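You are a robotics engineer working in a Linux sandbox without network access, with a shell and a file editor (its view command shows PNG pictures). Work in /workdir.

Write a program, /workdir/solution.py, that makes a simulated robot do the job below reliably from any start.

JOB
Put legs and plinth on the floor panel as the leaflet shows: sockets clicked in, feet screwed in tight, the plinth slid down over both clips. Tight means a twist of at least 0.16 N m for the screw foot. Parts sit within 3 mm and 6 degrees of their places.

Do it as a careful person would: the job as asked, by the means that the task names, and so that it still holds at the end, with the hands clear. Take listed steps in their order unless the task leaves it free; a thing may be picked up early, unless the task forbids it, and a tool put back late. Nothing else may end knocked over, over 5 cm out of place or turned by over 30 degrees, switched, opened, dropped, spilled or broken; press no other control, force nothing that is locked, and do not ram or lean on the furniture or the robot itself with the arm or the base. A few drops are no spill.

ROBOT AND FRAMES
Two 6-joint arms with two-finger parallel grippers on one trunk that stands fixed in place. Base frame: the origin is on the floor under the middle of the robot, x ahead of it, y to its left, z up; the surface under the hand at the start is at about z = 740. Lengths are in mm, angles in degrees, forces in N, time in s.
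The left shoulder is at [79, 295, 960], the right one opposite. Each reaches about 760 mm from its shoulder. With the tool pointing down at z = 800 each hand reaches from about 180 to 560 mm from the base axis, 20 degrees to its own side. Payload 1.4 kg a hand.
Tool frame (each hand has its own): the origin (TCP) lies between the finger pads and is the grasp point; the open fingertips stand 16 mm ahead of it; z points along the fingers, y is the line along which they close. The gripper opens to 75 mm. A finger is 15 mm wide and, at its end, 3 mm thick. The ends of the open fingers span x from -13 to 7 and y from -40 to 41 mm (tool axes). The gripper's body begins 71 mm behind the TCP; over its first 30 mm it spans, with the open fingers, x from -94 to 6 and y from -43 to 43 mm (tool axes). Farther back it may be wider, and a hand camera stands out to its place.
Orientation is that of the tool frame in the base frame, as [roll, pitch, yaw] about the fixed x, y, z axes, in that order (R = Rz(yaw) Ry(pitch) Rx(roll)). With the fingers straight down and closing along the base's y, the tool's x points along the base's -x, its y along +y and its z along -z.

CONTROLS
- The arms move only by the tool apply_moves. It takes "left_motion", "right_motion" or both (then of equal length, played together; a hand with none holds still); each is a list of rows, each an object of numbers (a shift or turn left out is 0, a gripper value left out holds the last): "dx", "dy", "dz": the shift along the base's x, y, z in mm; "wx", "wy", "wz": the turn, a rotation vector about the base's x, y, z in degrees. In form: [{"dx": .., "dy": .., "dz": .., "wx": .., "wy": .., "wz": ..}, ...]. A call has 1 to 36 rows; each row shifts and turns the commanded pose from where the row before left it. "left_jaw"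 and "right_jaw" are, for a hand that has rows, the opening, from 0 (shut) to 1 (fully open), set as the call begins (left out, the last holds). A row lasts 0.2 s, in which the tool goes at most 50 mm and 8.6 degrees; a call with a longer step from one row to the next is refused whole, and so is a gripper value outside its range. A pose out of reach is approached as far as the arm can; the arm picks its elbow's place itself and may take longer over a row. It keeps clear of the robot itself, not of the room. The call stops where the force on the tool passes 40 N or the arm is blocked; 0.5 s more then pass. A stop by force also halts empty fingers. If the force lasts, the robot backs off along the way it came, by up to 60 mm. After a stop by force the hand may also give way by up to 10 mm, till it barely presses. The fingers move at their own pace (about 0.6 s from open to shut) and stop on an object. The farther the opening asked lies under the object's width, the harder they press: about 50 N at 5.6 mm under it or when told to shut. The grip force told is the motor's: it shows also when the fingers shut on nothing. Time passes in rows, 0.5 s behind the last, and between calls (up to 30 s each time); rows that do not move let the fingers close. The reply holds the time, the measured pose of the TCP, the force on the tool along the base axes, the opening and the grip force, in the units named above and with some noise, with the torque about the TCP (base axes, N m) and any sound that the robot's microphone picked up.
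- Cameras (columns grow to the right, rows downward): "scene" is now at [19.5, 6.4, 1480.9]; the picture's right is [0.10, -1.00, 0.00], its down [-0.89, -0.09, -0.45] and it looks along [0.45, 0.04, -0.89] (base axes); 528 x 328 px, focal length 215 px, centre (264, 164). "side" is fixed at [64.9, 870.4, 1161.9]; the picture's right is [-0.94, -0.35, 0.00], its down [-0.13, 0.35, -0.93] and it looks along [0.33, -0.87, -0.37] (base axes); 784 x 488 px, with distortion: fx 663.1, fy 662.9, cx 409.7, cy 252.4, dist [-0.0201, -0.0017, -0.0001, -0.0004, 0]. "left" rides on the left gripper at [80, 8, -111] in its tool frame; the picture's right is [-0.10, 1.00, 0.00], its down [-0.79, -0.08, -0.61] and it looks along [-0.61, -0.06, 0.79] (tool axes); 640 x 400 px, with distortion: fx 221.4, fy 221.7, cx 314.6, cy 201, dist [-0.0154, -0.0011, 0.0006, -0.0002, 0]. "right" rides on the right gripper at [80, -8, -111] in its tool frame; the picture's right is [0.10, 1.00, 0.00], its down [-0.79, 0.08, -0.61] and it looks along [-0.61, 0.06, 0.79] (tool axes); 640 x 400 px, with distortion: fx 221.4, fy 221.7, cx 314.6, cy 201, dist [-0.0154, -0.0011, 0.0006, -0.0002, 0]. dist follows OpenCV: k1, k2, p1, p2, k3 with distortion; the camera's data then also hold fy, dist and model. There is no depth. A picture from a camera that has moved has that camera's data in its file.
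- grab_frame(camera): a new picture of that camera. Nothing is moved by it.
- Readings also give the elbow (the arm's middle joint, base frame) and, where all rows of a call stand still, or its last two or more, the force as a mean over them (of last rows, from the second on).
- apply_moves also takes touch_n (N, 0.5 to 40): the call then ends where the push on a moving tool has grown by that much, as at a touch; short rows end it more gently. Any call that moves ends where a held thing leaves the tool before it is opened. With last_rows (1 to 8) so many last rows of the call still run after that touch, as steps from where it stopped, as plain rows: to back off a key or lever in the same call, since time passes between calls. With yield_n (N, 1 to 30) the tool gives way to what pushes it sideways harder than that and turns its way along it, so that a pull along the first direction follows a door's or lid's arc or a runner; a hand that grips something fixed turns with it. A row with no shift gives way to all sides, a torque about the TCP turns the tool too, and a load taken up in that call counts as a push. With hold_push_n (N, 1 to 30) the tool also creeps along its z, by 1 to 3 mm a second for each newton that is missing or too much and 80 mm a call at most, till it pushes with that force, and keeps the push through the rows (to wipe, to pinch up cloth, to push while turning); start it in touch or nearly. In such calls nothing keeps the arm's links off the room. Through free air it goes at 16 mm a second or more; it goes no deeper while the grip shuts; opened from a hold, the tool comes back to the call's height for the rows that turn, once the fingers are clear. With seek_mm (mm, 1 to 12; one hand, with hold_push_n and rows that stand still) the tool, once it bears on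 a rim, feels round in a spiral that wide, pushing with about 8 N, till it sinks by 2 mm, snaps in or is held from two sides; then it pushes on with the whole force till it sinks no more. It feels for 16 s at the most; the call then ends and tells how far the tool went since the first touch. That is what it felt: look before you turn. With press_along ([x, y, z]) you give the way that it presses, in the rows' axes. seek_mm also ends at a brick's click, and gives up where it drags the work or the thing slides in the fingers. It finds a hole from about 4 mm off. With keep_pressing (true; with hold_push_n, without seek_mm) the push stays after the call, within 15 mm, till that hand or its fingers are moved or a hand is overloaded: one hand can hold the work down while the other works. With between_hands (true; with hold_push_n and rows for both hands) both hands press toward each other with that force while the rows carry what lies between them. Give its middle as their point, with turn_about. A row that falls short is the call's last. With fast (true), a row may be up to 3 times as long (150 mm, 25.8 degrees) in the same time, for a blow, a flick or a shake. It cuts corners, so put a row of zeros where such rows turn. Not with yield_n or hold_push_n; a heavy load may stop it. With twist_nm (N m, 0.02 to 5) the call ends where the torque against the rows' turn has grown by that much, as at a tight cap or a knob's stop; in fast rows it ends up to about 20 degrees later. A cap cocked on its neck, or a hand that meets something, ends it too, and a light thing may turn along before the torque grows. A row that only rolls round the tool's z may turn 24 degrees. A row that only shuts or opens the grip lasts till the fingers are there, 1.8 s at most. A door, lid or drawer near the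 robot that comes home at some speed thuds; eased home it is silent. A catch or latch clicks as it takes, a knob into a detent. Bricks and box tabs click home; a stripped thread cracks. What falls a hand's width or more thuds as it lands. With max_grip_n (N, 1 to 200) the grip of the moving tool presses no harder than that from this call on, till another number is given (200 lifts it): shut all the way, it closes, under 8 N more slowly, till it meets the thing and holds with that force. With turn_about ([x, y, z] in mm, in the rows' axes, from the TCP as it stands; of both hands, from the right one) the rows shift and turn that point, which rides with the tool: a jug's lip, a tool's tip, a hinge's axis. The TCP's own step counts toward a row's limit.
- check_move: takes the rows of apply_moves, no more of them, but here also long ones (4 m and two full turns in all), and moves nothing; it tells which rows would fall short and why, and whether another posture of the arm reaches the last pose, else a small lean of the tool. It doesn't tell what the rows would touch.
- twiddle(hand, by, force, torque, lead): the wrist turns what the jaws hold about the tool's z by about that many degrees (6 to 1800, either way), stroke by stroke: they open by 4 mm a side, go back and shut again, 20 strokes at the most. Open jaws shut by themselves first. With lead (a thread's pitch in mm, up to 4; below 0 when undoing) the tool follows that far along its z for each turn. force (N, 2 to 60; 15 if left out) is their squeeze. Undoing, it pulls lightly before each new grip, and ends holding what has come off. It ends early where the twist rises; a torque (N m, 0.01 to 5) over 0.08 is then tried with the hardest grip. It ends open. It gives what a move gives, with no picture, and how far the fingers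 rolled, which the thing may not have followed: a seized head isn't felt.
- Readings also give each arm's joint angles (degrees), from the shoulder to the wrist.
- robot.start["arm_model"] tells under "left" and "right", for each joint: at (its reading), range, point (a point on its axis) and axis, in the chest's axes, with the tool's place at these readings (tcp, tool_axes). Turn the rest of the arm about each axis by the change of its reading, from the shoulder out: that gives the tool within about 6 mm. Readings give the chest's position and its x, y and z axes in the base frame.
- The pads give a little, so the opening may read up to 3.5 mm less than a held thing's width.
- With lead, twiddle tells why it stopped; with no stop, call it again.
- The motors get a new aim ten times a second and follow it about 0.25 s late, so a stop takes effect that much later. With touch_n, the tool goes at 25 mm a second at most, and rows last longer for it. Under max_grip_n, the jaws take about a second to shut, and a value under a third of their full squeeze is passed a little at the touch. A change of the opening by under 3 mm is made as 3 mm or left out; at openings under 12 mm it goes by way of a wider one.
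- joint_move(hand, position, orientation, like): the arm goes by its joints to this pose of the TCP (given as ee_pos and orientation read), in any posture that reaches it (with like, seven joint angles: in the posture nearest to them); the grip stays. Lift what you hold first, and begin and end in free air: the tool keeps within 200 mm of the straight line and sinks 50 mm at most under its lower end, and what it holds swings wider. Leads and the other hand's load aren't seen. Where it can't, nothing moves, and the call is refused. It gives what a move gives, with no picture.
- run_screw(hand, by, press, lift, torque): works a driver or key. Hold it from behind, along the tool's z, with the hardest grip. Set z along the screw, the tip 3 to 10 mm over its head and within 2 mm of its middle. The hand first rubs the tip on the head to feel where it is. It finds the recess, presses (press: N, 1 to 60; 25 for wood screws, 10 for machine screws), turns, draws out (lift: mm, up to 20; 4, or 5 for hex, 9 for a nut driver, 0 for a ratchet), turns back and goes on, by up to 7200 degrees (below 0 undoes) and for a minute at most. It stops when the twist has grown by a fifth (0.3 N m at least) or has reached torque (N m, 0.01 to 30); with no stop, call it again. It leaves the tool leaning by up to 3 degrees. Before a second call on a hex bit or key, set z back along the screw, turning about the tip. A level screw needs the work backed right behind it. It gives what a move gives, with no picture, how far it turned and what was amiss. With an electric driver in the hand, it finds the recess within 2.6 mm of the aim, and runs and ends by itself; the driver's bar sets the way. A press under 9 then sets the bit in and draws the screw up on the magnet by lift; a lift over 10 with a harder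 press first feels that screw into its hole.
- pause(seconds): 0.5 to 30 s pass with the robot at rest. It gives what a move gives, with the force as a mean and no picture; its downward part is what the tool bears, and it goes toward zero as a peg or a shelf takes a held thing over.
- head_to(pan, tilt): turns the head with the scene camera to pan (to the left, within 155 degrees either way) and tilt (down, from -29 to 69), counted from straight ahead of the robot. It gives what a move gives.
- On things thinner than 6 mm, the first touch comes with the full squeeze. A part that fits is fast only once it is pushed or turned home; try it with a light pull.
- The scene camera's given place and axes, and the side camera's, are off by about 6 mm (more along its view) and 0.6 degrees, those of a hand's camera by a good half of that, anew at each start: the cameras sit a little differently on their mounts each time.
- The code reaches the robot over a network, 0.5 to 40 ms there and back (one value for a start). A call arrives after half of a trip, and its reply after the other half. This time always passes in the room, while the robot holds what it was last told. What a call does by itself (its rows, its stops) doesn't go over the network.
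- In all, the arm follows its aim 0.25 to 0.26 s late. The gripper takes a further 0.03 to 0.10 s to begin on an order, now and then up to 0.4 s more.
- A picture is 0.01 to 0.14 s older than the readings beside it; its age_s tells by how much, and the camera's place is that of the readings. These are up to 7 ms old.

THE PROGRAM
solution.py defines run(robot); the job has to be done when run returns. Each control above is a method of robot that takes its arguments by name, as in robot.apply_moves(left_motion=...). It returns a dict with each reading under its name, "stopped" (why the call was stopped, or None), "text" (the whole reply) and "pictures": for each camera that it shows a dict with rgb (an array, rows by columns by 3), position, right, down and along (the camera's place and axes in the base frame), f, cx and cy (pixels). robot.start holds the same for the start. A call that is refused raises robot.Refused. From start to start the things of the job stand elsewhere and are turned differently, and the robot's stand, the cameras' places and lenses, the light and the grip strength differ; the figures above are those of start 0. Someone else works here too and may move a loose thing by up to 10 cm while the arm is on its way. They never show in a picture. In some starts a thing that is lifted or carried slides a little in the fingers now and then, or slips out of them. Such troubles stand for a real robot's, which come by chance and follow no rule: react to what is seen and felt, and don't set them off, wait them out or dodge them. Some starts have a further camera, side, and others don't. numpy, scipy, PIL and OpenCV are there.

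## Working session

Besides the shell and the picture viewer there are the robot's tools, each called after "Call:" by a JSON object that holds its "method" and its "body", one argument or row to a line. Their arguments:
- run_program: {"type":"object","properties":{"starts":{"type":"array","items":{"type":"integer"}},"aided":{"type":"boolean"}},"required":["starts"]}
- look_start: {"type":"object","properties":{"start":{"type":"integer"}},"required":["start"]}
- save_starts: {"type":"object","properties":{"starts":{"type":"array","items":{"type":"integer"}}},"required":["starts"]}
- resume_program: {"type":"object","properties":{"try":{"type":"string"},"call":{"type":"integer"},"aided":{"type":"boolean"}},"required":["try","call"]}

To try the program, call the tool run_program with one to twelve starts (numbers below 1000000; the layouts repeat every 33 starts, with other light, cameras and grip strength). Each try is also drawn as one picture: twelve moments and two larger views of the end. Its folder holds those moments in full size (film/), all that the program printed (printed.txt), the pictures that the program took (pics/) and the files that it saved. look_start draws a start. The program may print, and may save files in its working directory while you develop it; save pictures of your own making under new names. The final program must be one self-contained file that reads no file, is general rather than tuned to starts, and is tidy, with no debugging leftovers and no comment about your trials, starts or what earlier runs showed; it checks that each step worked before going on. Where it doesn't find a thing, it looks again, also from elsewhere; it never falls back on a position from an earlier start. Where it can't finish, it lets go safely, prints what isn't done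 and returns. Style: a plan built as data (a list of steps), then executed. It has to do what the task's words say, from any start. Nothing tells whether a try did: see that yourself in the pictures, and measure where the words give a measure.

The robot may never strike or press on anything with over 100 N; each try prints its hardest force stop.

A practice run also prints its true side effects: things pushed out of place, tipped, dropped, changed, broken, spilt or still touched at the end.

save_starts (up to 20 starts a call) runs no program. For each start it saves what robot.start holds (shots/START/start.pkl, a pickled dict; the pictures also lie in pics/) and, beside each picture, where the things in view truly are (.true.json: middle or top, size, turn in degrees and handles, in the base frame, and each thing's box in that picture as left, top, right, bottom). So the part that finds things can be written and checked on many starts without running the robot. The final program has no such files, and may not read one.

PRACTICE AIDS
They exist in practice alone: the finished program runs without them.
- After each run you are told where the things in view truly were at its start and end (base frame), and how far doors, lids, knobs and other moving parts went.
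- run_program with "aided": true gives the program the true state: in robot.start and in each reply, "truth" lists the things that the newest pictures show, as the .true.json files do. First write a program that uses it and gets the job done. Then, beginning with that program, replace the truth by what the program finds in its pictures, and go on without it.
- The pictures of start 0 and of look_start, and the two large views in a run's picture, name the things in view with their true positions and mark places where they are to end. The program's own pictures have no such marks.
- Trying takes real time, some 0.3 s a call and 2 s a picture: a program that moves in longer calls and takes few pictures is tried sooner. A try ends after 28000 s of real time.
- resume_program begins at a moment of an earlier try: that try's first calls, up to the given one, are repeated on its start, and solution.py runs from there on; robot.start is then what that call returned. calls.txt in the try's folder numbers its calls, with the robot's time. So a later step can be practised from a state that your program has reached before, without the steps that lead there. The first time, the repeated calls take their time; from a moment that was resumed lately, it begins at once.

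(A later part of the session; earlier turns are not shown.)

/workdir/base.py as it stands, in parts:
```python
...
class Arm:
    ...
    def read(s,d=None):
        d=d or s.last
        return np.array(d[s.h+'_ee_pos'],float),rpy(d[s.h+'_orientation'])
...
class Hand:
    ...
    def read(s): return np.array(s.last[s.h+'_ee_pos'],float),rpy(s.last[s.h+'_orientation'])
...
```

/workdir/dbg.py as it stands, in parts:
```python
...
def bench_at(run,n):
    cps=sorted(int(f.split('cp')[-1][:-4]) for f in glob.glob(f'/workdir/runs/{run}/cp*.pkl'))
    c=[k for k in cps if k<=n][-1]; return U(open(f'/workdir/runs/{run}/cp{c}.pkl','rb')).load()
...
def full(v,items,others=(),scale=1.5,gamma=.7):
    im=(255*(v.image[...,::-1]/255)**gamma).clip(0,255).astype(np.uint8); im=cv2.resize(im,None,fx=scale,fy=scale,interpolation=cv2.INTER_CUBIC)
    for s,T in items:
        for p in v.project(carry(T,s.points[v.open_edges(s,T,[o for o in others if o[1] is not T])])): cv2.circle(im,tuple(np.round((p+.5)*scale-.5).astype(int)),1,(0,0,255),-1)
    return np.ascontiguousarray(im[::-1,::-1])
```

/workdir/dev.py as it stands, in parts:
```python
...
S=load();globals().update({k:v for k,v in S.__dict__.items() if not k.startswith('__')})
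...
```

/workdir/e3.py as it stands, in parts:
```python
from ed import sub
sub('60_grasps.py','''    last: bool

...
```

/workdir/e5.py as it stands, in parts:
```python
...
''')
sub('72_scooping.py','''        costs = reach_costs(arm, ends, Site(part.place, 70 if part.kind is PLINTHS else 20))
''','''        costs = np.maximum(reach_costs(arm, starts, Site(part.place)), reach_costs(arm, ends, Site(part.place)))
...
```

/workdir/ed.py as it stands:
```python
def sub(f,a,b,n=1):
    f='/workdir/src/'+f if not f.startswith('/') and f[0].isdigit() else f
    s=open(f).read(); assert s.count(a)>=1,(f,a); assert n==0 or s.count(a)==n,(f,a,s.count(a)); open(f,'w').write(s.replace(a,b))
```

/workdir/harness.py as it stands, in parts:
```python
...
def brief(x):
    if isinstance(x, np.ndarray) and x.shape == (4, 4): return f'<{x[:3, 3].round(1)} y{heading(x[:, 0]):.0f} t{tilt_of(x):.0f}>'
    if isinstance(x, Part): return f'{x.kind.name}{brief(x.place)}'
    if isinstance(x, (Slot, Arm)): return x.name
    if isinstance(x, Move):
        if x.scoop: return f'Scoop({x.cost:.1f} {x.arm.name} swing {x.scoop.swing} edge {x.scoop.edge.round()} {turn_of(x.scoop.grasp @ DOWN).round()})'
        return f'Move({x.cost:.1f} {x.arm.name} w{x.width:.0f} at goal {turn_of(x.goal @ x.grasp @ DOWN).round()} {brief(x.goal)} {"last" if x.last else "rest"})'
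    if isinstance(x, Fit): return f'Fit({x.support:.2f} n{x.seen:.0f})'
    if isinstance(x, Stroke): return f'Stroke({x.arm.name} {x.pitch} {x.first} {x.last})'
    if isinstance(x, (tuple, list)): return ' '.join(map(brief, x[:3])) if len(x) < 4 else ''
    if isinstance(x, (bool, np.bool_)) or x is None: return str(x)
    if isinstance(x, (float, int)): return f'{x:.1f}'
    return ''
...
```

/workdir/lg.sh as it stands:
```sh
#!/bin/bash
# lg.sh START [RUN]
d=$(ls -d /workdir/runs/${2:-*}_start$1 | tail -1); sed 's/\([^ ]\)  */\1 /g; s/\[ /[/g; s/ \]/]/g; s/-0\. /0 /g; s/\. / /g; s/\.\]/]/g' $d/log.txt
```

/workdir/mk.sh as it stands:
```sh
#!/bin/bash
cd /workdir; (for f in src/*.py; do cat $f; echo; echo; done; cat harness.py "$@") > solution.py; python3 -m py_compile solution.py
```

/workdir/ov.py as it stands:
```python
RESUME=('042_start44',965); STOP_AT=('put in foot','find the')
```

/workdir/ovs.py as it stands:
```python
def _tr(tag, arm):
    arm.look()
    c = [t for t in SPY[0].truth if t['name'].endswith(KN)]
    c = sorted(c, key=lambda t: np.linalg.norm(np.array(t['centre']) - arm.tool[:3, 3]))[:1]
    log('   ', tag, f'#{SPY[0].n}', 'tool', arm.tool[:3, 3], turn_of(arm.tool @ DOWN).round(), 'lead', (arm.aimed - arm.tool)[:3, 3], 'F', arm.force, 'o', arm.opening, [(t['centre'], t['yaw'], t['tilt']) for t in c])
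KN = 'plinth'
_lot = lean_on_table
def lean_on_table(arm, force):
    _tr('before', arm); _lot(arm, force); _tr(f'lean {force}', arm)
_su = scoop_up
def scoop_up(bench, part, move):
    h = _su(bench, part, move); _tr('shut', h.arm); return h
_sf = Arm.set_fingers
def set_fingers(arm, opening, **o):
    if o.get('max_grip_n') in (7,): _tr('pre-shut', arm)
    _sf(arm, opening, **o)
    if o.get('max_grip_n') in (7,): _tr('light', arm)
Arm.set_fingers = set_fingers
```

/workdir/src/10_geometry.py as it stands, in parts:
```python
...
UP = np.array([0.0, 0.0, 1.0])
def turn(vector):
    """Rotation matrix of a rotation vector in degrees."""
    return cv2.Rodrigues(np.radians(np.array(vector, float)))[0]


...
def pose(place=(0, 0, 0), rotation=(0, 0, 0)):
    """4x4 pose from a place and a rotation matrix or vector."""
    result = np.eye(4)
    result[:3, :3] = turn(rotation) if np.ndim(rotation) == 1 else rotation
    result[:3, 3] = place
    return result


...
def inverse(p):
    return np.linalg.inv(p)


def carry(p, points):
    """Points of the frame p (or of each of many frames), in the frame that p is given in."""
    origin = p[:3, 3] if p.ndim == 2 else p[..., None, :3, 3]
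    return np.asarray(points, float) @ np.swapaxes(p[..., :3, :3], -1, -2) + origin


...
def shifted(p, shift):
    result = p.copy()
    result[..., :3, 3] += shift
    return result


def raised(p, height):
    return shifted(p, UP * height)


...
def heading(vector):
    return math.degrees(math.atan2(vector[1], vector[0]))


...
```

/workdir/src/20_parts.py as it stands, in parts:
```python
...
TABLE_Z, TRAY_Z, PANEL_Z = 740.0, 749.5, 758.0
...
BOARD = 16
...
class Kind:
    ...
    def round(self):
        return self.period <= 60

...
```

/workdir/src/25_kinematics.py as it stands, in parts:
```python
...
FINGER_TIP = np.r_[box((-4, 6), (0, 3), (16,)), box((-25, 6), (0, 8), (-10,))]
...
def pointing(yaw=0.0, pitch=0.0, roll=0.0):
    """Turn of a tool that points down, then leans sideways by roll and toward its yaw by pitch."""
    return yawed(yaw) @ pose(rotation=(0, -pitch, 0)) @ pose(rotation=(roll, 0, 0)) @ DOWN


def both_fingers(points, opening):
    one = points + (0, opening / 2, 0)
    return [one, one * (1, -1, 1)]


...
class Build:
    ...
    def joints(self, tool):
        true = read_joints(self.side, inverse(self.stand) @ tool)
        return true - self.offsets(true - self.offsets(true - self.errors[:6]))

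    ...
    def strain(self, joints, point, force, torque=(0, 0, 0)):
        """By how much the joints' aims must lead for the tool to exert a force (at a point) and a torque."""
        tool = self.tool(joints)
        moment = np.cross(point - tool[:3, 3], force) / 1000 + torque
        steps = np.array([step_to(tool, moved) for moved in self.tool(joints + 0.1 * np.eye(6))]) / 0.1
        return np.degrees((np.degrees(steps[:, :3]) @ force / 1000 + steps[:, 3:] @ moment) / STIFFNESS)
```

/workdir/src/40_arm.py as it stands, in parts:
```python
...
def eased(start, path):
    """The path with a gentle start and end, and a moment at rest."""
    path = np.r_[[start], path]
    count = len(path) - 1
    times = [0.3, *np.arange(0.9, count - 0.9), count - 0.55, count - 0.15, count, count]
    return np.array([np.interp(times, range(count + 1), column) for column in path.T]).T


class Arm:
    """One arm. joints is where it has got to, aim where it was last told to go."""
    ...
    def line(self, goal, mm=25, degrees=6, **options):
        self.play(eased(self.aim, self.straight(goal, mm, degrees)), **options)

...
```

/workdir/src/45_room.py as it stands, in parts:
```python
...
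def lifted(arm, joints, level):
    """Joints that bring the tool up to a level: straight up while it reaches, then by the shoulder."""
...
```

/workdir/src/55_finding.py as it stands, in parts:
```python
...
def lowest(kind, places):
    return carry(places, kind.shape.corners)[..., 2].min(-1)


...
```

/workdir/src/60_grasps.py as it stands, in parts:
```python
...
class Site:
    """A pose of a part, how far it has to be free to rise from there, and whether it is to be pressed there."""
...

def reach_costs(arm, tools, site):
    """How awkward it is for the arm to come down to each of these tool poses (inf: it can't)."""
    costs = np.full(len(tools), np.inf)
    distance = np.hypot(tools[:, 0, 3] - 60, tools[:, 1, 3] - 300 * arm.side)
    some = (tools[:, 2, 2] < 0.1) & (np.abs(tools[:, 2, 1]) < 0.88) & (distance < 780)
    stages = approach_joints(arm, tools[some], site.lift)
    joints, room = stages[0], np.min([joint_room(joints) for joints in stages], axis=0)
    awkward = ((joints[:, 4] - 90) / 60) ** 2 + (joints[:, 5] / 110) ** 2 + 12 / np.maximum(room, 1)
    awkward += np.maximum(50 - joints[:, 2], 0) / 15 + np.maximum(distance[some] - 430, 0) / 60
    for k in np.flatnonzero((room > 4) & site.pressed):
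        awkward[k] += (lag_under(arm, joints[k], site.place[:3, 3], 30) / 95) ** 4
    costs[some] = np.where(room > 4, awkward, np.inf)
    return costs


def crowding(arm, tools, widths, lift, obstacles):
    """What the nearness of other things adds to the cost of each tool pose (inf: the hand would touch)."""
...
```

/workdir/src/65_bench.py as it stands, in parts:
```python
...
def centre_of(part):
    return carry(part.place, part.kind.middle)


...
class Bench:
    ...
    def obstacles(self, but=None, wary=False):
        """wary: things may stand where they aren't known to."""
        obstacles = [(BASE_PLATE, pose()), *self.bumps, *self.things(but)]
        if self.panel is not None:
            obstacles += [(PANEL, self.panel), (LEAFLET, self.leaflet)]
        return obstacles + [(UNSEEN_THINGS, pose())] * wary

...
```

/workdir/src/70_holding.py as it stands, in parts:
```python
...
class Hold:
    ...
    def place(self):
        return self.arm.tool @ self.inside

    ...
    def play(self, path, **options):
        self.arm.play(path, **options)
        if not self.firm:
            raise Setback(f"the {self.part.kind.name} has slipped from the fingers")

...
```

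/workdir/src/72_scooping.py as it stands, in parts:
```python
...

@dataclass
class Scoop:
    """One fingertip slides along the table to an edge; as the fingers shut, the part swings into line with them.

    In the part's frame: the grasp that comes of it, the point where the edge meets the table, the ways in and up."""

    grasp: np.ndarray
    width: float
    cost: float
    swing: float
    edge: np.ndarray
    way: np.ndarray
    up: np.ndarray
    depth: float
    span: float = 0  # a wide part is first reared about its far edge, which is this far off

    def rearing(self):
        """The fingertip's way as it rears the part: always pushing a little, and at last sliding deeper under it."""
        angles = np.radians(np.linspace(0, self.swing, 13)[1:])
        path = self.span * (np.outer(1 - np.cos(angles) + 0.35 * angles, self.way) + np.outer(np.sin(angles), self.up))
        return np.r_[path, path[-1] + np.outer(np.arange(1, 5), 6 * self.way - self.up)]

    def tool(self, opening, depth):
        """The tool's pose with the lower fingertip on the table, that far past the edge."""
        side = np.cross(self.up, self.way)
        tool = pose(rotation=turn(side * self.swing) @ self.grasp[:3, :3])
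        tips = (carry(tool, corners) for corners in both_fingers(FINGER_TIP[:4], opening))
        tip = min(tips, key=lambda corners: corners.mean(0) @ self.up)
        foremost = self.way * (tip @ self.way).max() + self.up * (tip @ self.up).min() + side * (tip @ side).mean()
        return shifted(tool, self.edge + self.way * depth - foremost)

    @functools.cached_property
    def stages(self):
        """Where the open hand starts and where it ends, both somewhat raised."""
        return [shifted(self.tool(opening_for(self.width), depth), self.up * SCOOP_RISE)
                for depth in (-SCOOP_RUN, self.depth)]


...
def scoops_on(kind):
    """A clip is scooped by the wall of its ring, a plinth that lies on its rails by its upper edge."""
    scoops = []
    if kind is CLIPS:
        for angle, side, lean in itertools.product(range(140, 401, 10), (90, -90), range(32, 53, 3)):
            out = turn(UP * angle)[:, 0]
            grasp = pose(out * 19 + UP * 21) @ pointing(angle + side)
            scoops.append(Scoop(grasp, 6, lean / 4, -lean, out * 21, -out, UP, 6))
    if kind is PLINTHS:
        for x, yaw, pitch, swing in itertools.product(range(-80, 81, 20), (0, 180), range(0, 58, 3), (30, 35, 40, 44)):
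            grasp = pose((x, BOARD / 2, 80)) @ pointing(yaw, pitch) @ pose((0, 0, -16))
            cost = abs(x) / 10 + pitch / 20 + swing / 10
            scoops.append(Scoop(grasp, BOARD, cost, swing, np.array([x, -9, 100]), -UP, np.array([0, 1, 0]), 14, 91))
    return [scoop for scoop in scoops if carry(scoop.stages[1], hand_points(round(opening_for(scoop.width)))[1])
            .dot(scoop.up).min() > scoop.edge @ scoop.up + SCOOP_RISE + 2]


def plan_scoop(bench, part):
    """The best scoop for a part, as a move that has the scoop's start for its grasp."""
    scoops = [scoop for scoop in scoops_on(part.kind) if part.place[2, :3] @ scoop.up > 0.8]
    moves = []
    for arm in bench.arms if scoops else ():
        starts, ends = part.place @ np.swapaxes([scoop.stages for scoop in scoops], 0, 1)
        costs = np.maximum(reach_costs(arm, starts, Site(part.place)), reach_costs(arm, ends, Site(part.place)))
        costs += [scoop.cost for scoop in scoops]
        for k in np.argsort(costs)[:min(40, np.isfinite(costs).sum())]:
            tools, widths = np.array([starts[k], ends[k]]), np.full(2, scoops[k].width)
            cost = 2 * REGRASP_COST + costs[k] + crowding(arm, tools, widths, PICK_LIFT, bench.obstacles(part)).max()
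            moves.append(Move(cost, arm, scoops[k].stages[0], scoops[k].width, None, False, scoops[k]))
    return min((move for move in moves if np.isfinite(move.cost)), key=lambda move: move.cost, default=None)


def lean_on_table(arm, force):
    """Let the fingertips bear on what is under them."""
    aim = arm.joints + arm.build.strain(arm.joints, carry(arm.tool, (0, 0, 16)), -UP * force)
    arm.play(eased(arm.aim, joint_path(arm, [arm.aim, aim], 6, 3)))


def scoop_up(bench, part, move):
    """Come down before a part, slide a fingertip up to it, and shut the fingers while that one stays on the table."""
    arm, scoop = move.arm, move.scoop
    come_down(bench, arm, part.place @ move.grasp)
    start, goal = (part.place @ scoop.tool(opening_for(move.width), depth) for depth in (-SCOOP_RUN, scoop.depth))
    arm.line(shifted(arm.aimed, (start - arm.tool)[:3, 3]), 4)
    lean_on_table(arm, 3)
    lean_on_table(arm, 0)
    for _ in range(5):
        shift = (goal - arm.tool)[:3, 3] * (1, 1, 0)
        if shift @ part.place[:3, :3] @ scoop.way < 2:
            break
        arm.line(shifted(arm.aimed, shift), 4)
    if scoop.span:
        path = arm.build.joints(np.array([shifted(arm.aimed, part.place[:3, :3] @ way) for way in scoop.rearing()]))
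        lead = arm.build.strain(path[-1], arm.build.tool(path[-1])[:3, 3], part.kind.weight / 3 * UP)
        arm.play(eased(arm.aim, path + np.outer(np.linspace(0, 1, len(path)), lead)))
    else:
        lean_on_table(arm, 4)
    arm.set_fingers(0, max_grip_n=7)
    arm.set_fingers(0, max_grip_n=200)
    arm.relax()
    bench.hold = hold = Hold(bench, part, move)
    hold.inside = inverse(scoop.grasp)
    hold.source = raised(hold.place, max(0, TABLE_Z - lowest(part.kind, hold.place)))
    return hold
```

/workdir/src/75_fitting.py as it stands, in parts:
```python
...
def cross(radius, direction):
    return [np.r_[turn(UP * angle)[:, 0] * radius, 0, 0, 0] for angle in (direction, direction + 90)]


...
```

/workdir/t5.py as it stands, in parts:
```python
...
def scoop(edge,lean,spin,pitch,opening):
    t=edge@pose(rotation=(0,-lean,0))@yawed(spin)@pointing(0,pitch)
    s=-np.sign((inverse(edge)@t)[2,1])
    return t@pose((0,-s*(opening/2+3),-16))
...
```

```bash
cd /workdir; cp src/72_scooping.py src_old/72_scooping_rearing.py; python3 - <<'E'
from ed import sub
sub('72_scooping.py','''    span: float = 0  # a wide part is first reared about its far edge, which is this far off

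    def rearing(self):
        """The fingertip's way as it rears the part: always pushing a little, and at last sliding deeper under it."""
        angles = np.radians(np.linspace(0, self.swing, 13)[1:])
        path = self.span * (np.outer(1 - np.cos(angles) + 0.35 * angles, self.way) + np.outer(np.sin(angles), self.up))
        return np.r_[path, path[-1] + np.outer(np.arange(1, 5), 6 * self.way - self.up)]
''','''    bearing: float = 0  # N on the table as it slides, where it has to get into a low gap
''')
sub('72_scooping.py','''np.array([0, 1, 0]), 14, 91))''','''np.array([0, 1, 0]), 14, 2))''')
sub('72_scooping.py','''pose((x, BOARD / 2, 80))''','''pose((x, BOARD / 2, 87))''')
sub('72_scooping.py','''    lean_on_table(arm, 0)
''','''    lean_on_table(arm, scoop.bearing)
''')
sub('72_scooping.py','''    if scoop.span:
        path = arm.build.joints(np.array([shifted(arm.aimed, part.place[:3, :3] @ way) for way in scoop.rearing()]))
        lead = arm.build.strain(path[-1], arm.build.tool(path[-1])[:3, 3], part.kind.weight / 3 * UP)
        arm.play(eased(arm.aim, path + np.outer(np.linspace(0, 1, len(path)), lead)))
    else:
        lean_on_table(arm, 4)
''','''    lean_on_table(arm, 4)
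''')
E
./mk.sh ovs.py ov.py
```

```text
(no output)
```

Call:
{"method": "resume_program", "body": {
  "try": "042_start44",
  "call": 965,
  "aided": true
}}

```text
start 44: the program ran to its end; ended at 1949 s after 23 calls; force stops 0; side effects: none; picture: runs/045_start44/film.png
truly, at the start (base frame, mm): floor panel middle [437.0, 43.0, 749.0], turned -92.0 degrees; leg tube middle [310.0, 394.0, 794.0], turned 34.0 degrees; plinth clip middle [585.0, -177.0, 756.0], turned -133.0 degrees; leg tube middle [380.0, 238.0, 794.0], turned -163.0 degrees; plinth clip middle [533.0, -291.0, 756.0], turned -178.0 degrees; leg tube middle [518.0, 313.0, 794.0], turned 116.0 degrees; leg tube middle [632.0, 274.0, 785.0], turned 39.0 degrees; short plinth middle [537.0, -466.0, 753.0], turned -170.0 degrees; leg socket middle [383.0, 444.0, 768.0], turned -86.0 degrees; leg socket middle [569.0, 457.0, 767.0], turned -170.0 degrees; leg socket middle [390.0, 358.0, 768.0], turned -86.0 degrees; leg socket middle [605.0, 364.0, 763.0], turned 50.0 degrees; screw foot middle [368.0, -173.0, 771.0], turned -90.0 degrees; screw foot middle [368.0, -260.0, 771.0], turned -90.0 degrees; screw foot middle [485.0, -205.0, 770.0], turned 84.0 degrees; screw foot middle [461.0, -290.0, 770.0], turned 27.0 degrees
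truly, at the end (base frame, mm): floor panel middle [437.0, 43.0, 749.0], turned -92.0 degrees; leg tube middle [340.0, 152.0, 809.0], turned -30.0 degrees; plinth clip middle [520.0, -64.0, 791.0], turned 89.0 degrees; leg tube middle [520.0, 145.0, 809.0], turned -152.0 degrees; plinth clip middle [528.0, 144.0, 791.0], turned 88.0 degrees; leg tube middle [513.0, -65.0, 809.0], turned 88.0 degrees; leg tube middle [333.0, -58.0, 809.0], turned -33.0 degrees; short plinth middle [536.0, -445.0, 753.0], turned -172.0 degrees; leg socket middle [333.0, -58.0, 766.0], turned -92.0 degrees; leg socket middle [513.0, -65.0, 766.0], turned 88.0 degrees; leg socket middle [340.0, 152.0, 766.0], turned -92.0 degrees; leg socket middle [520.0, 145.0, 766.0], turned 88.0 degrees; screw foot middle [368.0, -173.0, 771.0], turned -90.0 degrees; screw foot middle [368.0, -260.0, 771.0], turned -90.0 degrees; screw foot middle [485.0, -205.0, 770.0], turned 84.0 degrees; screw foot middle [461.0, -290.0, 770.0], turned 27.0 degrees
put in the plinth: the right arm was stopped: stopped in row 1 (right hand): the held thing left the tool; the commanded pose is now the measured one
```

```bash
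cd /workdir; ./lg.sh 44 | cut -c1-230 | tail -40
```

```text
== put in the plinth #965 t=0 real=0
hang_plinth( the plinth ) #965
 plan_move #965 None
 plan_move #965 None
 plan_scoop #965 Scoop(35.4 right swing 44 edge [-20 -9 100] [0 -45 0])
 choose_part #965 plinth<[534.1 -417.6 746.8] y10 t90> Scoop(35.4 right swing 44 edge [-20 -9 100] [0 -45 0])
 confirm #967 True plinth<[534.6 -416.3 747.6] y10 t90> 0.68/130[1 1 1 0 0 0] 0.47/185[0 0 0 0 0 0] 0.68/130[0 0 0 0 0 0] 0.52/170[0 0 0 0 0 0] TRUE d[7 1 -2] y-170 t90
 scoop_up( plinth<[534.6 -416.3 747.6] y10 t90> Scoop(35.4 right swing 44 edge [-20 -9 100] [0 -45 0]) ) #967
    before #974 tool [524.9 -532.7 769.9] [47 -39 -8] lead [-1.2 -0.5 -5.7] F [0.1 0.9 1] o 36.0 [([537.0, -466.0, 753.0], -170.0, 90)]
    lean 3 #976 tool [524.2 -531.4 765.9] [47 -38 -8] lead [-5 -2.6 -12.3] F [-3.6 4 1.9] o 36.0 [([537.0, -466.0, 753.0], -170.0, 90)]
    before #977 tool [524 -531.6 765.9] [47 -38 -8] lead [-4.8 -2.3 -12.3] F [-3.6 4 1.9] o 36.0 [([537.0, -466.0, 753.0], -170.0, 90)]
    lean 2 #979 tool [524.5 -531.3 766.3] [46 -39 -8] lead [-4.3 -1.1 -11.3] F [2.6 -4.8 0.4] o 36.0 [([537.0, -466.0, 753.0], -170.0, 90)]
    before #982 tool [518.9 -506.2 766] [44 -39 -8] lead [-4.9 11.8 -11] F [1.4 -3.1 2.5] o 36.0 [([537.0, -463.0, 753.0], -170.0, 90)]
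    lean 4 #984 tool [518.6 -507 765.2] [43 -40 -8] lead [-8.2 -0.3 -19.3] F [-1.3 0.5 2.6] o 35.6 [([537.0, -463.0, 753.0], -170.0, 90)]
    pre-shut #985 tool [518.6 -507 765.2] [43 -40 -8] lead [-8.2 -0.3 -19.3] F [-1.3 0.5 2.6] o 35.6 [([537.0, -463.0, 753.0], -170.0, 90)]
    light #987 tool [518.5 -507.3 765.1] [43 -40 -8] lead [-8.1 -0.1 -19.3] F [0.7 -1.2 3.9] o 33.6 [([537.0, -463.0, 753.0], -170.0, 90)]
   !! #988 stopped in row 1 (right hand): the held thing left the tool; the commanded pose is now the measured one None
SETBACK the right arm was stopped: stopped in row 1 (right hand): the held thing left the tool; the commanded pose is now the measured one
== find the panel and the parts #988 t=1948.6 real=24
END #988 t=1948.6 real=24
```

```bash
cd /workdir; python3 - <<'E'
from ed import sub
sub('72_scooping.py','''    bearing: float = 0  # N on the table as it slides, where it has to get into a low gap
''','''    span: float = 0  # a wide part swings only as the hand rears it about its far edge, which is this far off

    def rearing(self):
        angles = np.radians(np.linspace(0, self.swing, 13)[1:])
        return self.span * (np.outer(1 - np.cos(angles), self.way) + np.outer(np.sin(angles), self.up))
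''')
sub('72_scooping.py','''np.array([0, 1, 0]), 14, 2))''','''np.array([0, 1, 0]), 16, 91))''')
sub('72_scooping.py','''    lean_on_table(arm, scoop.bearing)
''','''    lean_on_table(arm, 2 if scoop.span else 0)
''')
sub('72_scooping.py','''    lean_on_table(arm, 4)
    arm.set_fingers(0, max_grip_n=7)
''','''    lean_on_table(arm, 1 if scoop.span else 4)
    arm.set_fingers(0, max_grip_n=7)
    if scoop.span:
        arm.play(eased(arm.aim, arm.build.joints(np.array([shifted(arm.tool, part.place[:3, :3] @ way) for way in scoop.rearing()]))))
''')
E
cat >> ovs.py <<'E'
_pl = Arm.play
def play(arm, path, opening=None, **o):
    if 0 < arm.opening < 35 and len(path) > 12 and BENCH[0].hold is None:
        for k in range(0, len(path), 3): _pl(arm, path[k:k + 3], opening, **o); _tr(f'rear {k}', arm)
    else: _pl(arm, path, opening, **o)
Arm.play = play
E
./mk.sh ovs.py ov.py
```

```text
(no output)
```

Call:
{"method": "resume_program", "body": {
  "try": "042_start44",
  "call": 965,
  "aided": true
}}

```text
start 44: the program ran to its end; ended at 1950 s after 22 calls; force stops 0; side effects: plinth board is still touched; picture: runs/046_start44/film.png
truly, at the start (base frame, mm): floor panel middle [437.0, 43.0, 749.0], turned -92.0 degrees; leg tube middle [310.0, 394.0, 794.0], turned 34.0 degrees; plinth clip middle [585.0, -177.0, 756.0], turned -133.0 degrees; leg tube middle [380.0, 238.0, 794.0], turned -163.0 degrees; plinth clip middle [533.0, -291.0, 756.0], turned -178.0 degrees; leg tube middle [518.0, 313.0, 794.0], turned 116.0 degrees; leg tube middle [632.0, 274.0, 785.0], turned 39.0 degrees; short plinth middle [537.0, -466.0, 753.0], turned -170.0 degrees; leg socket middle [383.0, 444.0, 768.0], turned -86.0 degrees; leg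 socket middle [569.0, 457.0, 767.0], turned -170.0 degrees; leg socket middle [390.0, 358.0, 768.0], turned -86.0 degrees; leg socket middle [605.0, 364.0, 763.0], turned 50.0 degrees; screw foot middle [368.0, -173.0, 771.0], turned -90.0 degrees; screw foot middle [368.0, -260.0, 771.0], turned -90.0 degrees; screw foot middle [485.0, -205.0, 770.0], turned 84.0 degrees; screw foot middle [461.0, -290.0, 770.0], turned 27.0 degrees
truly, at the end (base frame, mm): floor panel middle [437.0, 43.0, 749.0], turned -92.0 degrees; leg tube middle [340.0, 152.0, 809.0], turned -30.0 degrees; plinth clip middle [520.0, -64.0, 791.0], turned 89.0 degrees; leg tube middle [520.0, 145.0, 809.0], turned -152.0 degrees; plinth clip middle [528.0, 144.0, 791.0], turned 88.0 degrees; leg tube middle [513.0, -65.0, 809.0], turned 88.0 degrees; leg tube middle [333.0, -58.0, 809.0], turned -33.0 degrees; short plinth middle [536.0, -450.0, 753.0], turned -173.0 degrees; leg socket middle [333.0, -58.0, 766.0], turned -92.0 degrees; leg socket middle [513.0, -65.0, 766.0], turned 88.0 degrees; leg socket middle [340.0, 152.0, 766.0], turned -92.0 degrees; leg socket middle [520.0, 145.0, 766.0], turned 88.0 degrees; screw foot middle [368.0, -173.0, 771.0], turned -90.0 degrees; screw foot middle [368.0, -260.0, 771.0], turned -90.0 degrees; screw foot middle [485.0, -205.0, 770.0], turned 84.0 degrees; screw foot middle [461.0, -290.0, 770.0], turned 27.0 degrees
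put in the plinth: the right arm was stopped: stopped in row 1 (right hand): the held thing left the tool; the commanded pose is now the measured one
```

```bash
cd /workdir; ./lg.sh 44 | cut -c1-230 | tail -n +8 | head -70
```

```text
 scoop_up( plinth<[534.2 -415.9 747.6] y10 t90> Scoop(35.4 right swing 44 edge [-20 -9 100] [0 -45 0]) ) #967
    before #974 tool [524.2 -531.4 768.3] [47 -39 -9] lead [-0.4 -1 -5] F [0 1 1] o 36.0 [([537.0, -466.0, 753.0], -170.0, 90)]
    lean 3 #976 tool [524.1 -531.3 766.1] [46 -39 -9] lead [-5.6 -1.2 -14] F [0.1 -1 2] o 35.6 [([537.0, -466.0, 753.0], -170.0, 90)]
    before #977 tool [524.1 -531.3 766.1] [46 -39 -9] lead [-5.6 -1.2 -14] F [0.1 -1 2] o 35.6 [([537.0, -466.0, 753.0], -170.0, 90)]
    lean 2 #979 tool [524.2 -530.1 765.7] [46 -39 -9] lead [-4 -2 -10.4] F [-2.7 2 2.2] o 36.0 [([537.0, -466.0, 753.0], -170.0, 90)]
    before #983 tool [518.6 -502.6 765.9] [43 -40 -8] lead [-5.4 11.9 -10.6] F [0 -2.1 2.6] o 36.0 [([537.0, -460.0, 753.0], -171.0, 90)]
    lean 1 #985 tool [518.3 -503.3 766.5] [43 -40 -8] lead [-1.7 0.4 -5.7] F [-0.3 -1.2 -0.3] o 36.0 [([537.0, -459.0, 753.0], -171.0, 90)]
    pre-shut #986 tool [518.3 -503.3 766.5] [43 -40 -8] lead [-1.7 0.4 -5.7] F [-0.3 -1.2 -0.3] o 36.0 [([537.0, -459.0, 753.0], -171.0, 90)]
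   !! #987 stopped in row 1 (right hand): the held thing left the tool; the commanded pose is now the measured one None
SETBACK the right arm was stopped: stopped in row 1 (right hand): the held thing left the tool; the commanded pose is now the measured one
== find the panel and the parts #987 t=1950.4 real=26
END #987 t=1950.4 real=26
```

```bash
cd /workdir; ls runs/046_start44 runs/046_start44/pics runs/046_start44/film; sed 's/  */ /g' runs/046_start44/trace.txt | tail -5; python3 - <<'E'
import cv2,glob,numpy as np
f=sorted(glob.glob('/workdir/runs/046_start44/pics/*right.png'))
ims=[cv2.imread(x)[::-1,::-1] for x in (f[-1],)]
im=ims[0]
print(im.shape)
cv2.imwrite('v/a.png',cv2.resize((255*(im/255)**.6).astype(np.uint8)[60:330,160:520],None,fx=3.4,fy=3.4,interpolation=cv2.INTER_CUBIC))
E
```

```text
runs/046_start44:
calls.txt
cp965.pkl
cp987.pkl
film
film.png
log.txt
pics
printed.txt
solution.py
trace.txt
views.pkl

runs/046_start44/film:
00_1922s.png
01_1922s.png
02_1922s.png
03_1922s.png
04_1922s.png
05_1922s.png
06_1950s.png
07_1950s.png
08_1950s.png
09_1950s.png
10_1950s.png
11_1950s.png

runs/046_start44/pics:
1028_right.json
1028_right.png
1030_right.json
1030_right.png
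1037_right.json
1037_right.png
1039_right.json
1039_right.png
1040_right.json
1040_right.png
1042_right.json
1042_right.png
1046_right.json
1046_right.png
1048_right.json
1048_right.png
1049_right.json
1049_right.png
980 1942.8 r 11 [512.7, -519.3, 766.5] F [0.7, -2.4, 1.4] T [-0.05, -0.04, -0.06] o 36.0 
981 1944.7 r 7 [510.9, -509.6, 766.3] F [0.7, -3.2, 2.9] T [-0.03, -0.02, -0.01] o 36.0 
982 1946.3 r 5 [511.7, -506.2, 766.5] F [0.0, -2.1, 2.6] T [-0.04, -0.02, -0.01] o 36.0 
984 1948.2 r 7 [511.0, -506.9, 766.8] F [-0.3, -1.2, -0.3] T [0.0, -0.01, 0.0] o 36.0 
987 1950.4 r 1 {'max_grip_n': 7, 'right_jaw': 0.0} [511.6, -512.0, 767.5] F [-0.4, -1.8, -0.2] T [-0.01, -0.04, -0.01] o 10.4 stopped in row 1 (right hand): the held thing left the tool; the commanded pose is now the measured one
(400, 640, 3)
```

View /workdir/v/a.png

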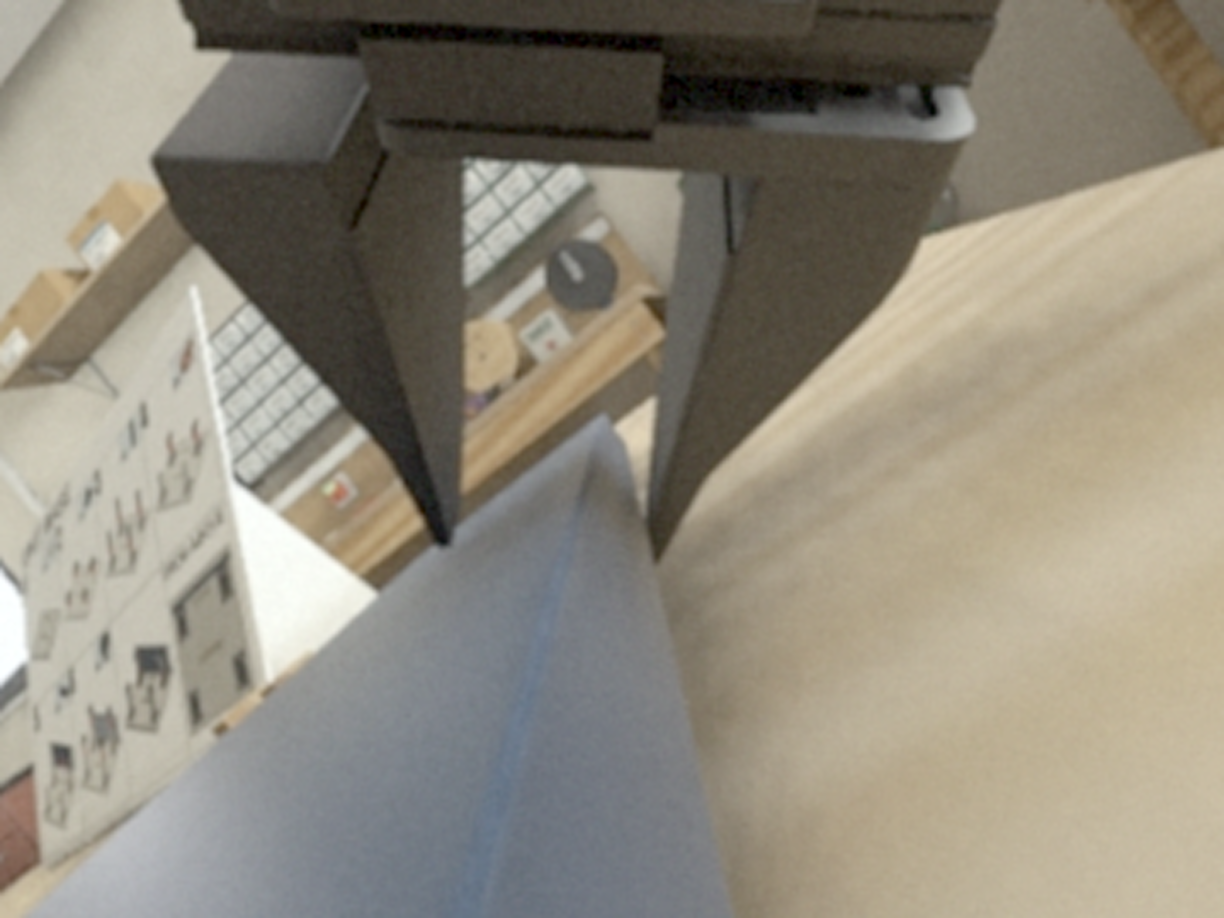

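```bash
cd /workdir; python3 - <<'E'
from ed import sub
import re
s=open('src/72_scooping.py').read()
a=s.index('@dataclass'); b=s.index('    @functools.cached_property')
s=s[:a]+'''@dataclass
class Scoop:
    """One fingertip slides along the table to an edge; as the fingers shut, the part swings into line with them.

    In the part's frame: the grasp that comes of it, the tool's turn from that, the point where the edge meets
    the table, the ways in and up. A wide part swings only as it is lifted."""

    grasp: np.ndarray
    width: float
    cost: float
    swing: np.ndarray
    edge: np.ndarray
    way: np.ndarray
    up: np.ndarray
    depth: float
    wide: bool = False

    def tool(self, opening, depth):
        """The tool's pose with the lower fingertip on the table, that far past the edge."""
        side = np.cross(self.up, self.way)
        tool = pose(rotation=turn(self.swing) @ self.grasp[:3, :3])
        tips = (carry(tool, corners) for corners in both_fingers(FINGER_TIP[:4], opening))
        tip = min(tips, key=lambda corners: corners.mean(0) @ self.up)
        foremost = self.way * (tip @ self.way).max() + self.up * (tip @ self.up).min() + side * (tip @ side).mean()
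        return shifted(tool, self.edge + self.way * depth - foremost)

'''+s[b:]
open('src/72_scooping.py','w').write(s)
sub('72_scooping.py','Scoop(grasp, 6, lean / 4, -lean, out * 21','Scoop(grasp, 6, lean / 4, np.cross(UP, out) * lean, out * 21')
sub('72_scooping.py','''        for x, yaw, pitch, swing in itertools.product(range(-80, 81, 20), (0, 180), range(0, 58, 3), (30, 35, 40, 44)):
            grasp = pose((x, BOARD / 2, 87)) @ pointing(yaw, pitch) @ pose((0, 0, -16))
            cost = abs(x) / 10 + pitch / 20 + swing / 10
            scoops.append(Scoop(grasp, BOARD, cost, swing, np.array([x, -9, 100]), -UP, np.array([0, 1, 0]), 16, 91))
''','''        up = np.array([0, 1, 0])
        for x, yaw, pitch, slope in itertools.product(range(-80, 81, 20), (0, 180), range(0, 64, 3), range(22, 35, 3)):
            grasp = pose((x, BOARD / 2, 90)) @ pointing(yaw, pitch) @ pose((0, 0, -16))
            cost = abs(x) / 10 + pitch / 8 + slope / 3
            scoops.append(Scoop(grasp, BOARD, cost, np.cross(up, grasp[:3, 2]) * slope, np.array([x, -9, 100]), -UP, up, 17, True))
''')
sub('72_scooping.py','''    lean_on_table(arm, 2 if scoop.span else 0)
''','''    lean_on_table(arm, 2 if scoop.wide else 0)
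''')
sub('72_scooping.py','''    lean_on_table(arm, 1 if scoop.span else 4)
    arm.set_fingers(0, max_grip_n=7)
    if scoop.span:
        arm.play(eased(arm.aim, arm.build.joints(np.array([shifted(arm.tool, part.place[:3, :3] @ way) for way in scoop.rearing()]))))
''','''    lean_on_table(arm, 2 if scoop.wide else 4)
    arm.set_fingers(0, max_grip_n=7)
    if scoop.wide:
        arm.line(raised(arm.tool, 0.8 * (TABLE_Z - lowest(part.kind, arm.tool @ inverse(scoop.grasp)))), 5)
''')
E
sed -i 's/swing {x.scoop.swing}/swing {x.scoop.swing.round()}/' harness.py
cat > pq.py <<'E'
from dbg import *
import itertools
for run,n in (('042_start44',965),('037_start20',580)):
    b=bench_at(run,n)
    part=[p for p in b.loose if p.kind is S.PLINTHS][0]; arm=b.arms[1]
    print(run,S.centre_of(part).round(),S.heading(part.place[:,0]))
    SC=S.scoops_on(S.PLINTHS); R={}
    for sc in SC:
        if sc.edge[0] not in (-80,-40,0,20): continue
        tools=part.place@np.array(sc.stages)
        c=S.reach_costs(arm,tools,S.Site(part.place)).max()
        if not np.isfinite(c): continue
        c2=S.crowding(arm,tools,np.full(2,16),S.PICK_LIFT,b.obstacles(part)).max()
        if np.isfinite(c2): R.setdefault((sc.edge[0],round(np.linalg.norm(sc.swing))),[]).append(f'{np.degrees(np.arcsin(sc.grasp[0,2])):.0f}({c:.0f},{c2:.0f})')
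    for k in sorted(R): print(k,*R[k])
    m=S.plan_scoop(b,part); print(m and (m.cost,m.scoop.edge,m.scoop.swing,m.scoop.grasp[:3,2]))
E
python3 pq.py
```

```text
042_start44 [ 543. -467.  750.] 10.493490092751351
(np.int64(-80), 31) 54(5,9) 57(3,9) 60(2,9) 63(2,9)
(np.int64(-80), 34) 54(4,8) 57(2,8) 60(2,8) 63(2,8)
(np.int64(-40), 31) 57(4,9) 60(3,9) 63(3,9)
(np.int64(-40), 34) 57(4,8) 60(3,8) 63(3,8)
(np.int64(0), 31) 60(5,9) 63(3,9)
(np.int64(0), 34) 60(5,8) 63(3,8)
(np.int64(20), 31) 63(4,9)
(np.int64(20), 34) 63(4,8)
(np.float64(42.33728899243742), array([  0,  -9, 100]), array([-15.44,   0.  , -30.29]), array([ 0.89,  0.  , -0.45]))
037_start20 [ 551. -462.  751.] -1.2299313388080226
(np.int64(-80), 31) 42(3,9) 45(2,9) 48(2,9) 51(2,9) 54(2,9) 57(2,9) 60(2,9) 63(2,9)
(np.int64(-80), 34) 39(4,7) 42(2,7) 45(2,7) 48(2,7) 51(2,7) 54(2,7) 57(2,7) 60(2,7) 63(2,7)
(np.int64(-40), 31) 45(3,9) 48(3,9) 51(3,9) 54(3,9) 57(3,9) 60(3,9) 63(3,9)
(np.int64(-40), 34) 45(3,7) 48(3,7) 51(3,7) 54(3,7) 57(3,7) 60(2,7) 63(2,7)
(np.int64(0), 31) 48(5,9) 51(4,9) 54(3,9) 57(3,9) 60(3,9) 63(3,9)
(np.int64(0), 34) 48(5,8) 51(4,7) 54(3,7) 57(3,7) 60(3,7) 63(3,7)
(np.int64(20), 31) 51(5,9) 54(4,9) 57(4,9) 60(3,9) 63(3,9)
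(np.int64(20), 34) 51(5,8) 54(4,8) 57(3,8) 60(3,7) 63(3,7)
(np.float64(40.69843784848953), array([  0,  -9, 100]), array([-19.98,   0.  , -27.51]), array([ 0.81,  0.  , -0.59]))
```

```bash
cd /workdir; python3 - <<'E'
from ed import sub
sub('60_grasps.py','''def reach_costs(arm, tools, site):
    """How awkward it is for the arm to come down to each of these tool poses (inf: it can't)."""
''','''def reach_costs(arm, tools, site, most_roll=61.5):
    """How awkward it is for the arm to come down to each of these tool poses (inf: it can't)."""
''')
sub('60_grasps.py','''(np.abs(tools[:, 2, 1]) < 0.88)''','''(np.abs(tools[:, 2, 1]) < math.sin(math.radians(most_roll)))''')
sub('72_scooping.py','''np.maximum(reach_costs(arm, starts, Site(part.place)), reach_costs(arm, ends, Site(part.place)))''','''np.maximum(*(reach_costs(arm, tools, Site(part.place), 90) for tools in (starts, ends)))''')
E
sed -i 's/S.Site(part.place))/S.Site(part.place),90)/' pq.py; python3 pq.py
```

```text
042_start44 [ 543. -467.  750.] 10.493490092751351
(np.int64(-80), 25) 57(4,17) 60(3,17) 63(3,17)
(np.int64(-80), 28) 57(3,12) 60(2,12) 63(2,12)
(np.int64(-80), 31) 54(5,9) 57(3,9) 60(2,9) 63(2,9)
(np.int64(-80), 34) 54(4,8) 57(2,8) 60(2,8) 63(2,8)
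(np.int64(-40), 25) 57(6,17) 60(3,17) 63(3,17)
(np.int64(-40), 28) 57(4,12) 60(3,12) 63(3,12)
(np.int64(-40), 31) 57(4,9) 60(3,9) 63(3,9)
(np.int64(-40), 34) 57(4,8) 60(3,8) 63(3,8)
(np.int64(0), 25) 60(5,17) 63(4,17)
(np.int64(0), 28) 60(5,12) 63(3,12)
(np.int64(0), 31) 60(5,9) 63(3,9)
(np.int64(0), 34) 60(5,8) 63(3,8)
(np.int64(20), 25) 63(4,17)
(np.int64(20), 28) 63(4,12)
(np.int64(20), 31) 63(4,9)
(np.int64(20), 34) 63(4,8)
(np.float64(42.33728899243742), array([  0,  -9, 100]), array([-15.44,   0.  , -30.29]), array([ 0.89,  0.  , -0.45]))
037_start20 [ 551. -462.  751.] -1.2299313388080226
(np.int64(-80), 25) 42(5,16) 45(3,16) 48(2,16) 51(2,16) 54(2,16) 57(2,16) 60(2,16) 63(2,16)
(np.int64(-80), 28) 42(3,11) 45(2,11) 48(2,11) 51(2,11) 54(2,11) 57(2,11) 60(2,11) 63(2,11)
(np.int64(-80), 31) 42(3,9) 45(2,9) 48(2,9) 51(2,9) 54(2,9) 57(2,9) 60(2,9) 63(2,9)
(np.int64(-80), 34) 39(4,7) 42(2,7) 45(2,7) 48(2,7) 51(2,7) 54(2,7) 57(2,7) 60(2,7) 63(2,7)
(np.int64(-40), 25) 45(4,16) 48(3,16) 51(3,16) 54(3,16) 57(3,16) 60(3,16) 63(3,16)
(np.int64(-40), 28) 45(4,11) 48(3,11) 51(3,11) 54(3,11) 57(3,11) 60(3,11) 63(3,11)
(np.int64(-40), 31) 45(3,9) 48(3,9) 51(3,9) 54(3,9) 57(3,9) 60(3,9) 63(3,9)
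(np.int64(-40), 34) 45(3,7) 48(3,7) 51(3,7) 54(3,7) 57(3,7) 60(2,7) 63(2,7)
(np.int64(0), 25) 48(5,16) 51(4,16) 54(4,16) 57(3,16) 60(3,16) 63(3,16)
(np.int64(0), 28) 48(5,11) 51(4,11) 54(3,11) 57(3,11) 60(3,11) 63(3,11)
(np.int64(0), 31) 48(5,9) 51(4,9) 54(3,9) 57(3,9) 60(3,9) 63(3,9)
(np.int64(0), 34) 48(5,8) 51(4,7) 54(3,7) 57(3,7) 60(3,7) 63(3,7)
(np.int64(20), 25) 51(5,16) 54(4,16) 57(4,16) 60(4,16) 63(4,16)
(np.int64(20), 28) 51(5,11) 54(4,11) 57(4,11) 60(4,11) 63(4,11)
(np.int64(20), 31) 51(5,9) 54(4,9) 57(4,9) 60(3,9) 63(3,9)
(np.int64(20), 34) 51(5,8) 54(4,8) 57(3,8) 60(3,7) 63(3,7)
(np.float64(41.247300629580195), array([  0,  -9, 100]), array([-19.51,   0.  , -24.09]), array([ 0.78,  0.  , -0.63]))
```

```bash
cd /workdir; python3 - <<'E'
from ed import sub
sub('72_scooping.py','range(0, 64, 3), range(22, 35, 3))','range(0, 64, 3), (25, 28, 31))')
sub('72_scooping.py','pitch / 8 + slope / 3','pitch / 4 + 1.5 * (slope - 25)')
E
python3 pq.py | grep float; python3 - <<'E'
s=open('/workdir/ovs.py').read()
s=s[:s.index('_pl = Arm.play')]
s+='''_ln = Arm.line
def line(arm, goal, *a, **o):
    _ln(arm, goal, *a, **o)
    if arm.opening < 34: _tr('line', arm)
Arm.line = line
_lo = lift_off
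def lift_off(hold, *a):
    _lo(hold, *a); _tr('lifted', hold.arm)
'''
open('/workdir/ovs.py','w').write(s)
E
./mk.sh ovs.py ov.py
```

```text
(np.float64(47.37771588746158), array([  0,  -9, 100]), array([-12.71,   0.  , -24.95]), array([ 0.89,  0.  , -0.45]))
(np.float64(44.10087002751399), array([  0,  -9, 100]), array([-17.62,   0.  , -21.76]), array([ 0.78,  0.  , -0.63]))
```

Call:
{"method": "resume_program", "body": {
  "try": "042_start44",
  "call": 965,
  "aided": true
}}

```text
start 44: the program ran to its end; ended at 1959 s after 28 calls; force stops 0; side effects: none; picture: runs/047_start44/film.png
truly, at the start (base frame, mm): floor panel middle [437.0, 43.0, 749.0], turned -92.0 degrees; leg tube middle [310.0, 394.0, 794.0], turned 34.0 degrees; plinth clip middle [585.0, -177.0, 756.0], turned -133.0 degrees; leg tube middle [380.0, 238.0, 794.0], turned -163.0 degrees; plinth clip middle [533.0, -291.0, 756.0], turned -178.0 degrees; leg tube middle [518.0, 313.0, 794.0], turned 116.0 degrees; leg tube middle [632.0, 274.0, 785.0], turned 39.0 degrees; short plinth middle [537.0, -466.0, 753.0], turned -170.0 degrees; leg socket middle [383.0, 444.0, 768.0], turned -86.0 degrees; leg socket middle [569.0, 457.0, 767.0], turned -170.0 degrees; leg socket middle [390.0, 358.0, 768.0], turned -86.0 degrees; leg socket middle [605.0, 364.0, 763.0], turned 50.0 degrees; screw foot middle [368.0, -173.0, 771.0], turned -90.0 degrees; screw foot middle [368.0, -260.0, 771.0], turned -90.0 degrees; screw foot middle [485.0, -205.0, 770.0], turned 84.0 degrees; screw foot middle [461.0, -290.0, 770.0], turned 27.0 degrees
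truly, at the end (base frame, mm): floor panel middle [437.0, 43.0, 749.0], turned -92.0 degrees; leg tube middle [340.0, 152.0, 809.0], turned -30.0 degrees; plinth clip middle [520.0, -64.0, 791.0], turned 89.0 degrees; leg tube middle [520.0, 145.0, 809.0], turned -152.0 degrees; plinth clip middle [528.0, 144.0, 791.0], turned 88.0 degrees; leg tube middle [513.0, -65.0, 809.0], turned 88.0 degrees; leg tube middle [333.0, -58.0, 809.0], turned -33.0 degrees; short plinth middle [537.0, -445.0, 753.0], turned -171.0 degrees; leg socket middle [333.0, -58.0, 766.0], turned -92.0 degrees; leg socket middle [513.0, -65.0, 766.0], turned 88.0 degrees; leg socket middle [340.0, 152.0, 766.0], turned -92.0 degrees; leg socket middle [520.0, 145.0, 766.0], turned 88.0 degrees; screw foot middle [368.0, -173.0, 771.0], turned -90.0 degrees; screw foot middle [368.0, -260.0, 771.0], turned -90.0 degrees; screw foot middle [485.0, -205.0, 770.0], turned 84.0 degrees; screw foot middle [461.0, -290.0, 770.0], turned 27.0 degrees
put in the plinth: the plinth has slipped from the fingers
```

```bash
cd /workdir; ./lg.sh 44 | cut -c1-230 | tail -n +5 | head -70
```

```text
 plan_scoop #965 Scoop(47.4 right swing [-13 0 -25] edge [0 -9 100] [0 -63 0])
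 choose_part #965 plinth<[534.1 -417.6 746.8] y10 t90> Scoop(47.4 right swing [-13 0 -25] edge [0 -9 100] [0 -63 0])
 confirm #967 True plinth<[535.2 -414.7 747.4] y10 t91> 0.67/140[1 3 1 1 0 0] 0.51/201[3 0 -2 1 0 0] 0.73/142[2 1 -2 1 0 0] 0.56/191[3 0 0 1 0 0] TRUE d[7 2 -3] y-170 t90
 scoop_up( plinth<[535.2 -414.7 747.4] y10 t91> Scoop(47.4 right swing [-13 0 -25] edge [0 -9 100] [0 -63 0]) ) #967
    before #973 tool [553.9 -536 766.1] [58 -28 -47] lead [-0.9 1.8 -8.3] F [-0.8 1 1] o 36.0 [([537.0, -466.0, 753.0], -170.0, 90)]
    lean 3 #975 tool [553.8 -536.3 765.3] [58 -28 -48] lead [-5.4 0.4 -17.8] F [-0.6 -0.1 2.4] o 35.6 [([537.0, -466.0, 753.0], -170.0, 90)]
    before #976 tool [553.8 -536.3 765.3] [58 -28 -48] lead [-5.4 0.4 -17.8] F [-0.6 -0.1 2.4] o 35.6 [([537.0, -466.0, 753.0], -170.0, 90)]
    lean 2 #978 tool [554.4 -535.9 766] [58 -28 -48] lead [-4.1 -0.3 -13] F [-1.4 1.2 1.9] o 36.0 [([537.0, -466.0, 753.0], -170.0, 90)]
    before #981 tool [548.4 -504.6 766.1] [56 -30 -48] lead [-5.5 12.2 -13.2] F [1.2 -2.2 1.3] o 36.0 [([537.0, -454.0, 753.0], -170.0, 90)]
    lean 2 #983 tool [547.8 -505.3 766.4] [55 -30 -48] lead [-3.3 0.9 -11.8] F [-0.4 0.2 1.3] o 36.0 [([537.0, -454.0, 753.0], -170.0, 90)]
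    pre-shut #984 tool [547.8 -505.3 766.4] [55 -30 -48] lead [-3.3 0.9 -11.8] F [-0.4 0.2 1.3] o 36.0 [([537.0, -454.0, 753.0], -170.0, 90)]
    light #986 tool [545.1 -507.1 762] [55 -30 -49] lead [-0.6 2.7 -7.5] F [-0.3 0.4 0.5] o 0.0 [([537.0, -445.0, 753.0], -171.0, 90)]
    line #988 tool [545.6 -506.2 821.6] [55 -29 -49] lead [-0.5 -0.8 3.9] F [0.9 -0.4 -0.5] o 0.0 [([537.0, -445.0, 753.0], -171.0, 90)]
    shut #992 tool [549 -505.6 824.7] [55 -29 -49] lead [-0.9 1.1 -1.6] F [-1.3 1.2 -1.1] o 0.0 [([537.0, -445.0, 753.0], -171.0, 90)]
SETBACK the plinth has slipped from the fingers
== find the panel and the parts #993 t=1958.7 real=33
END #993 t=1958.7 real=33
```

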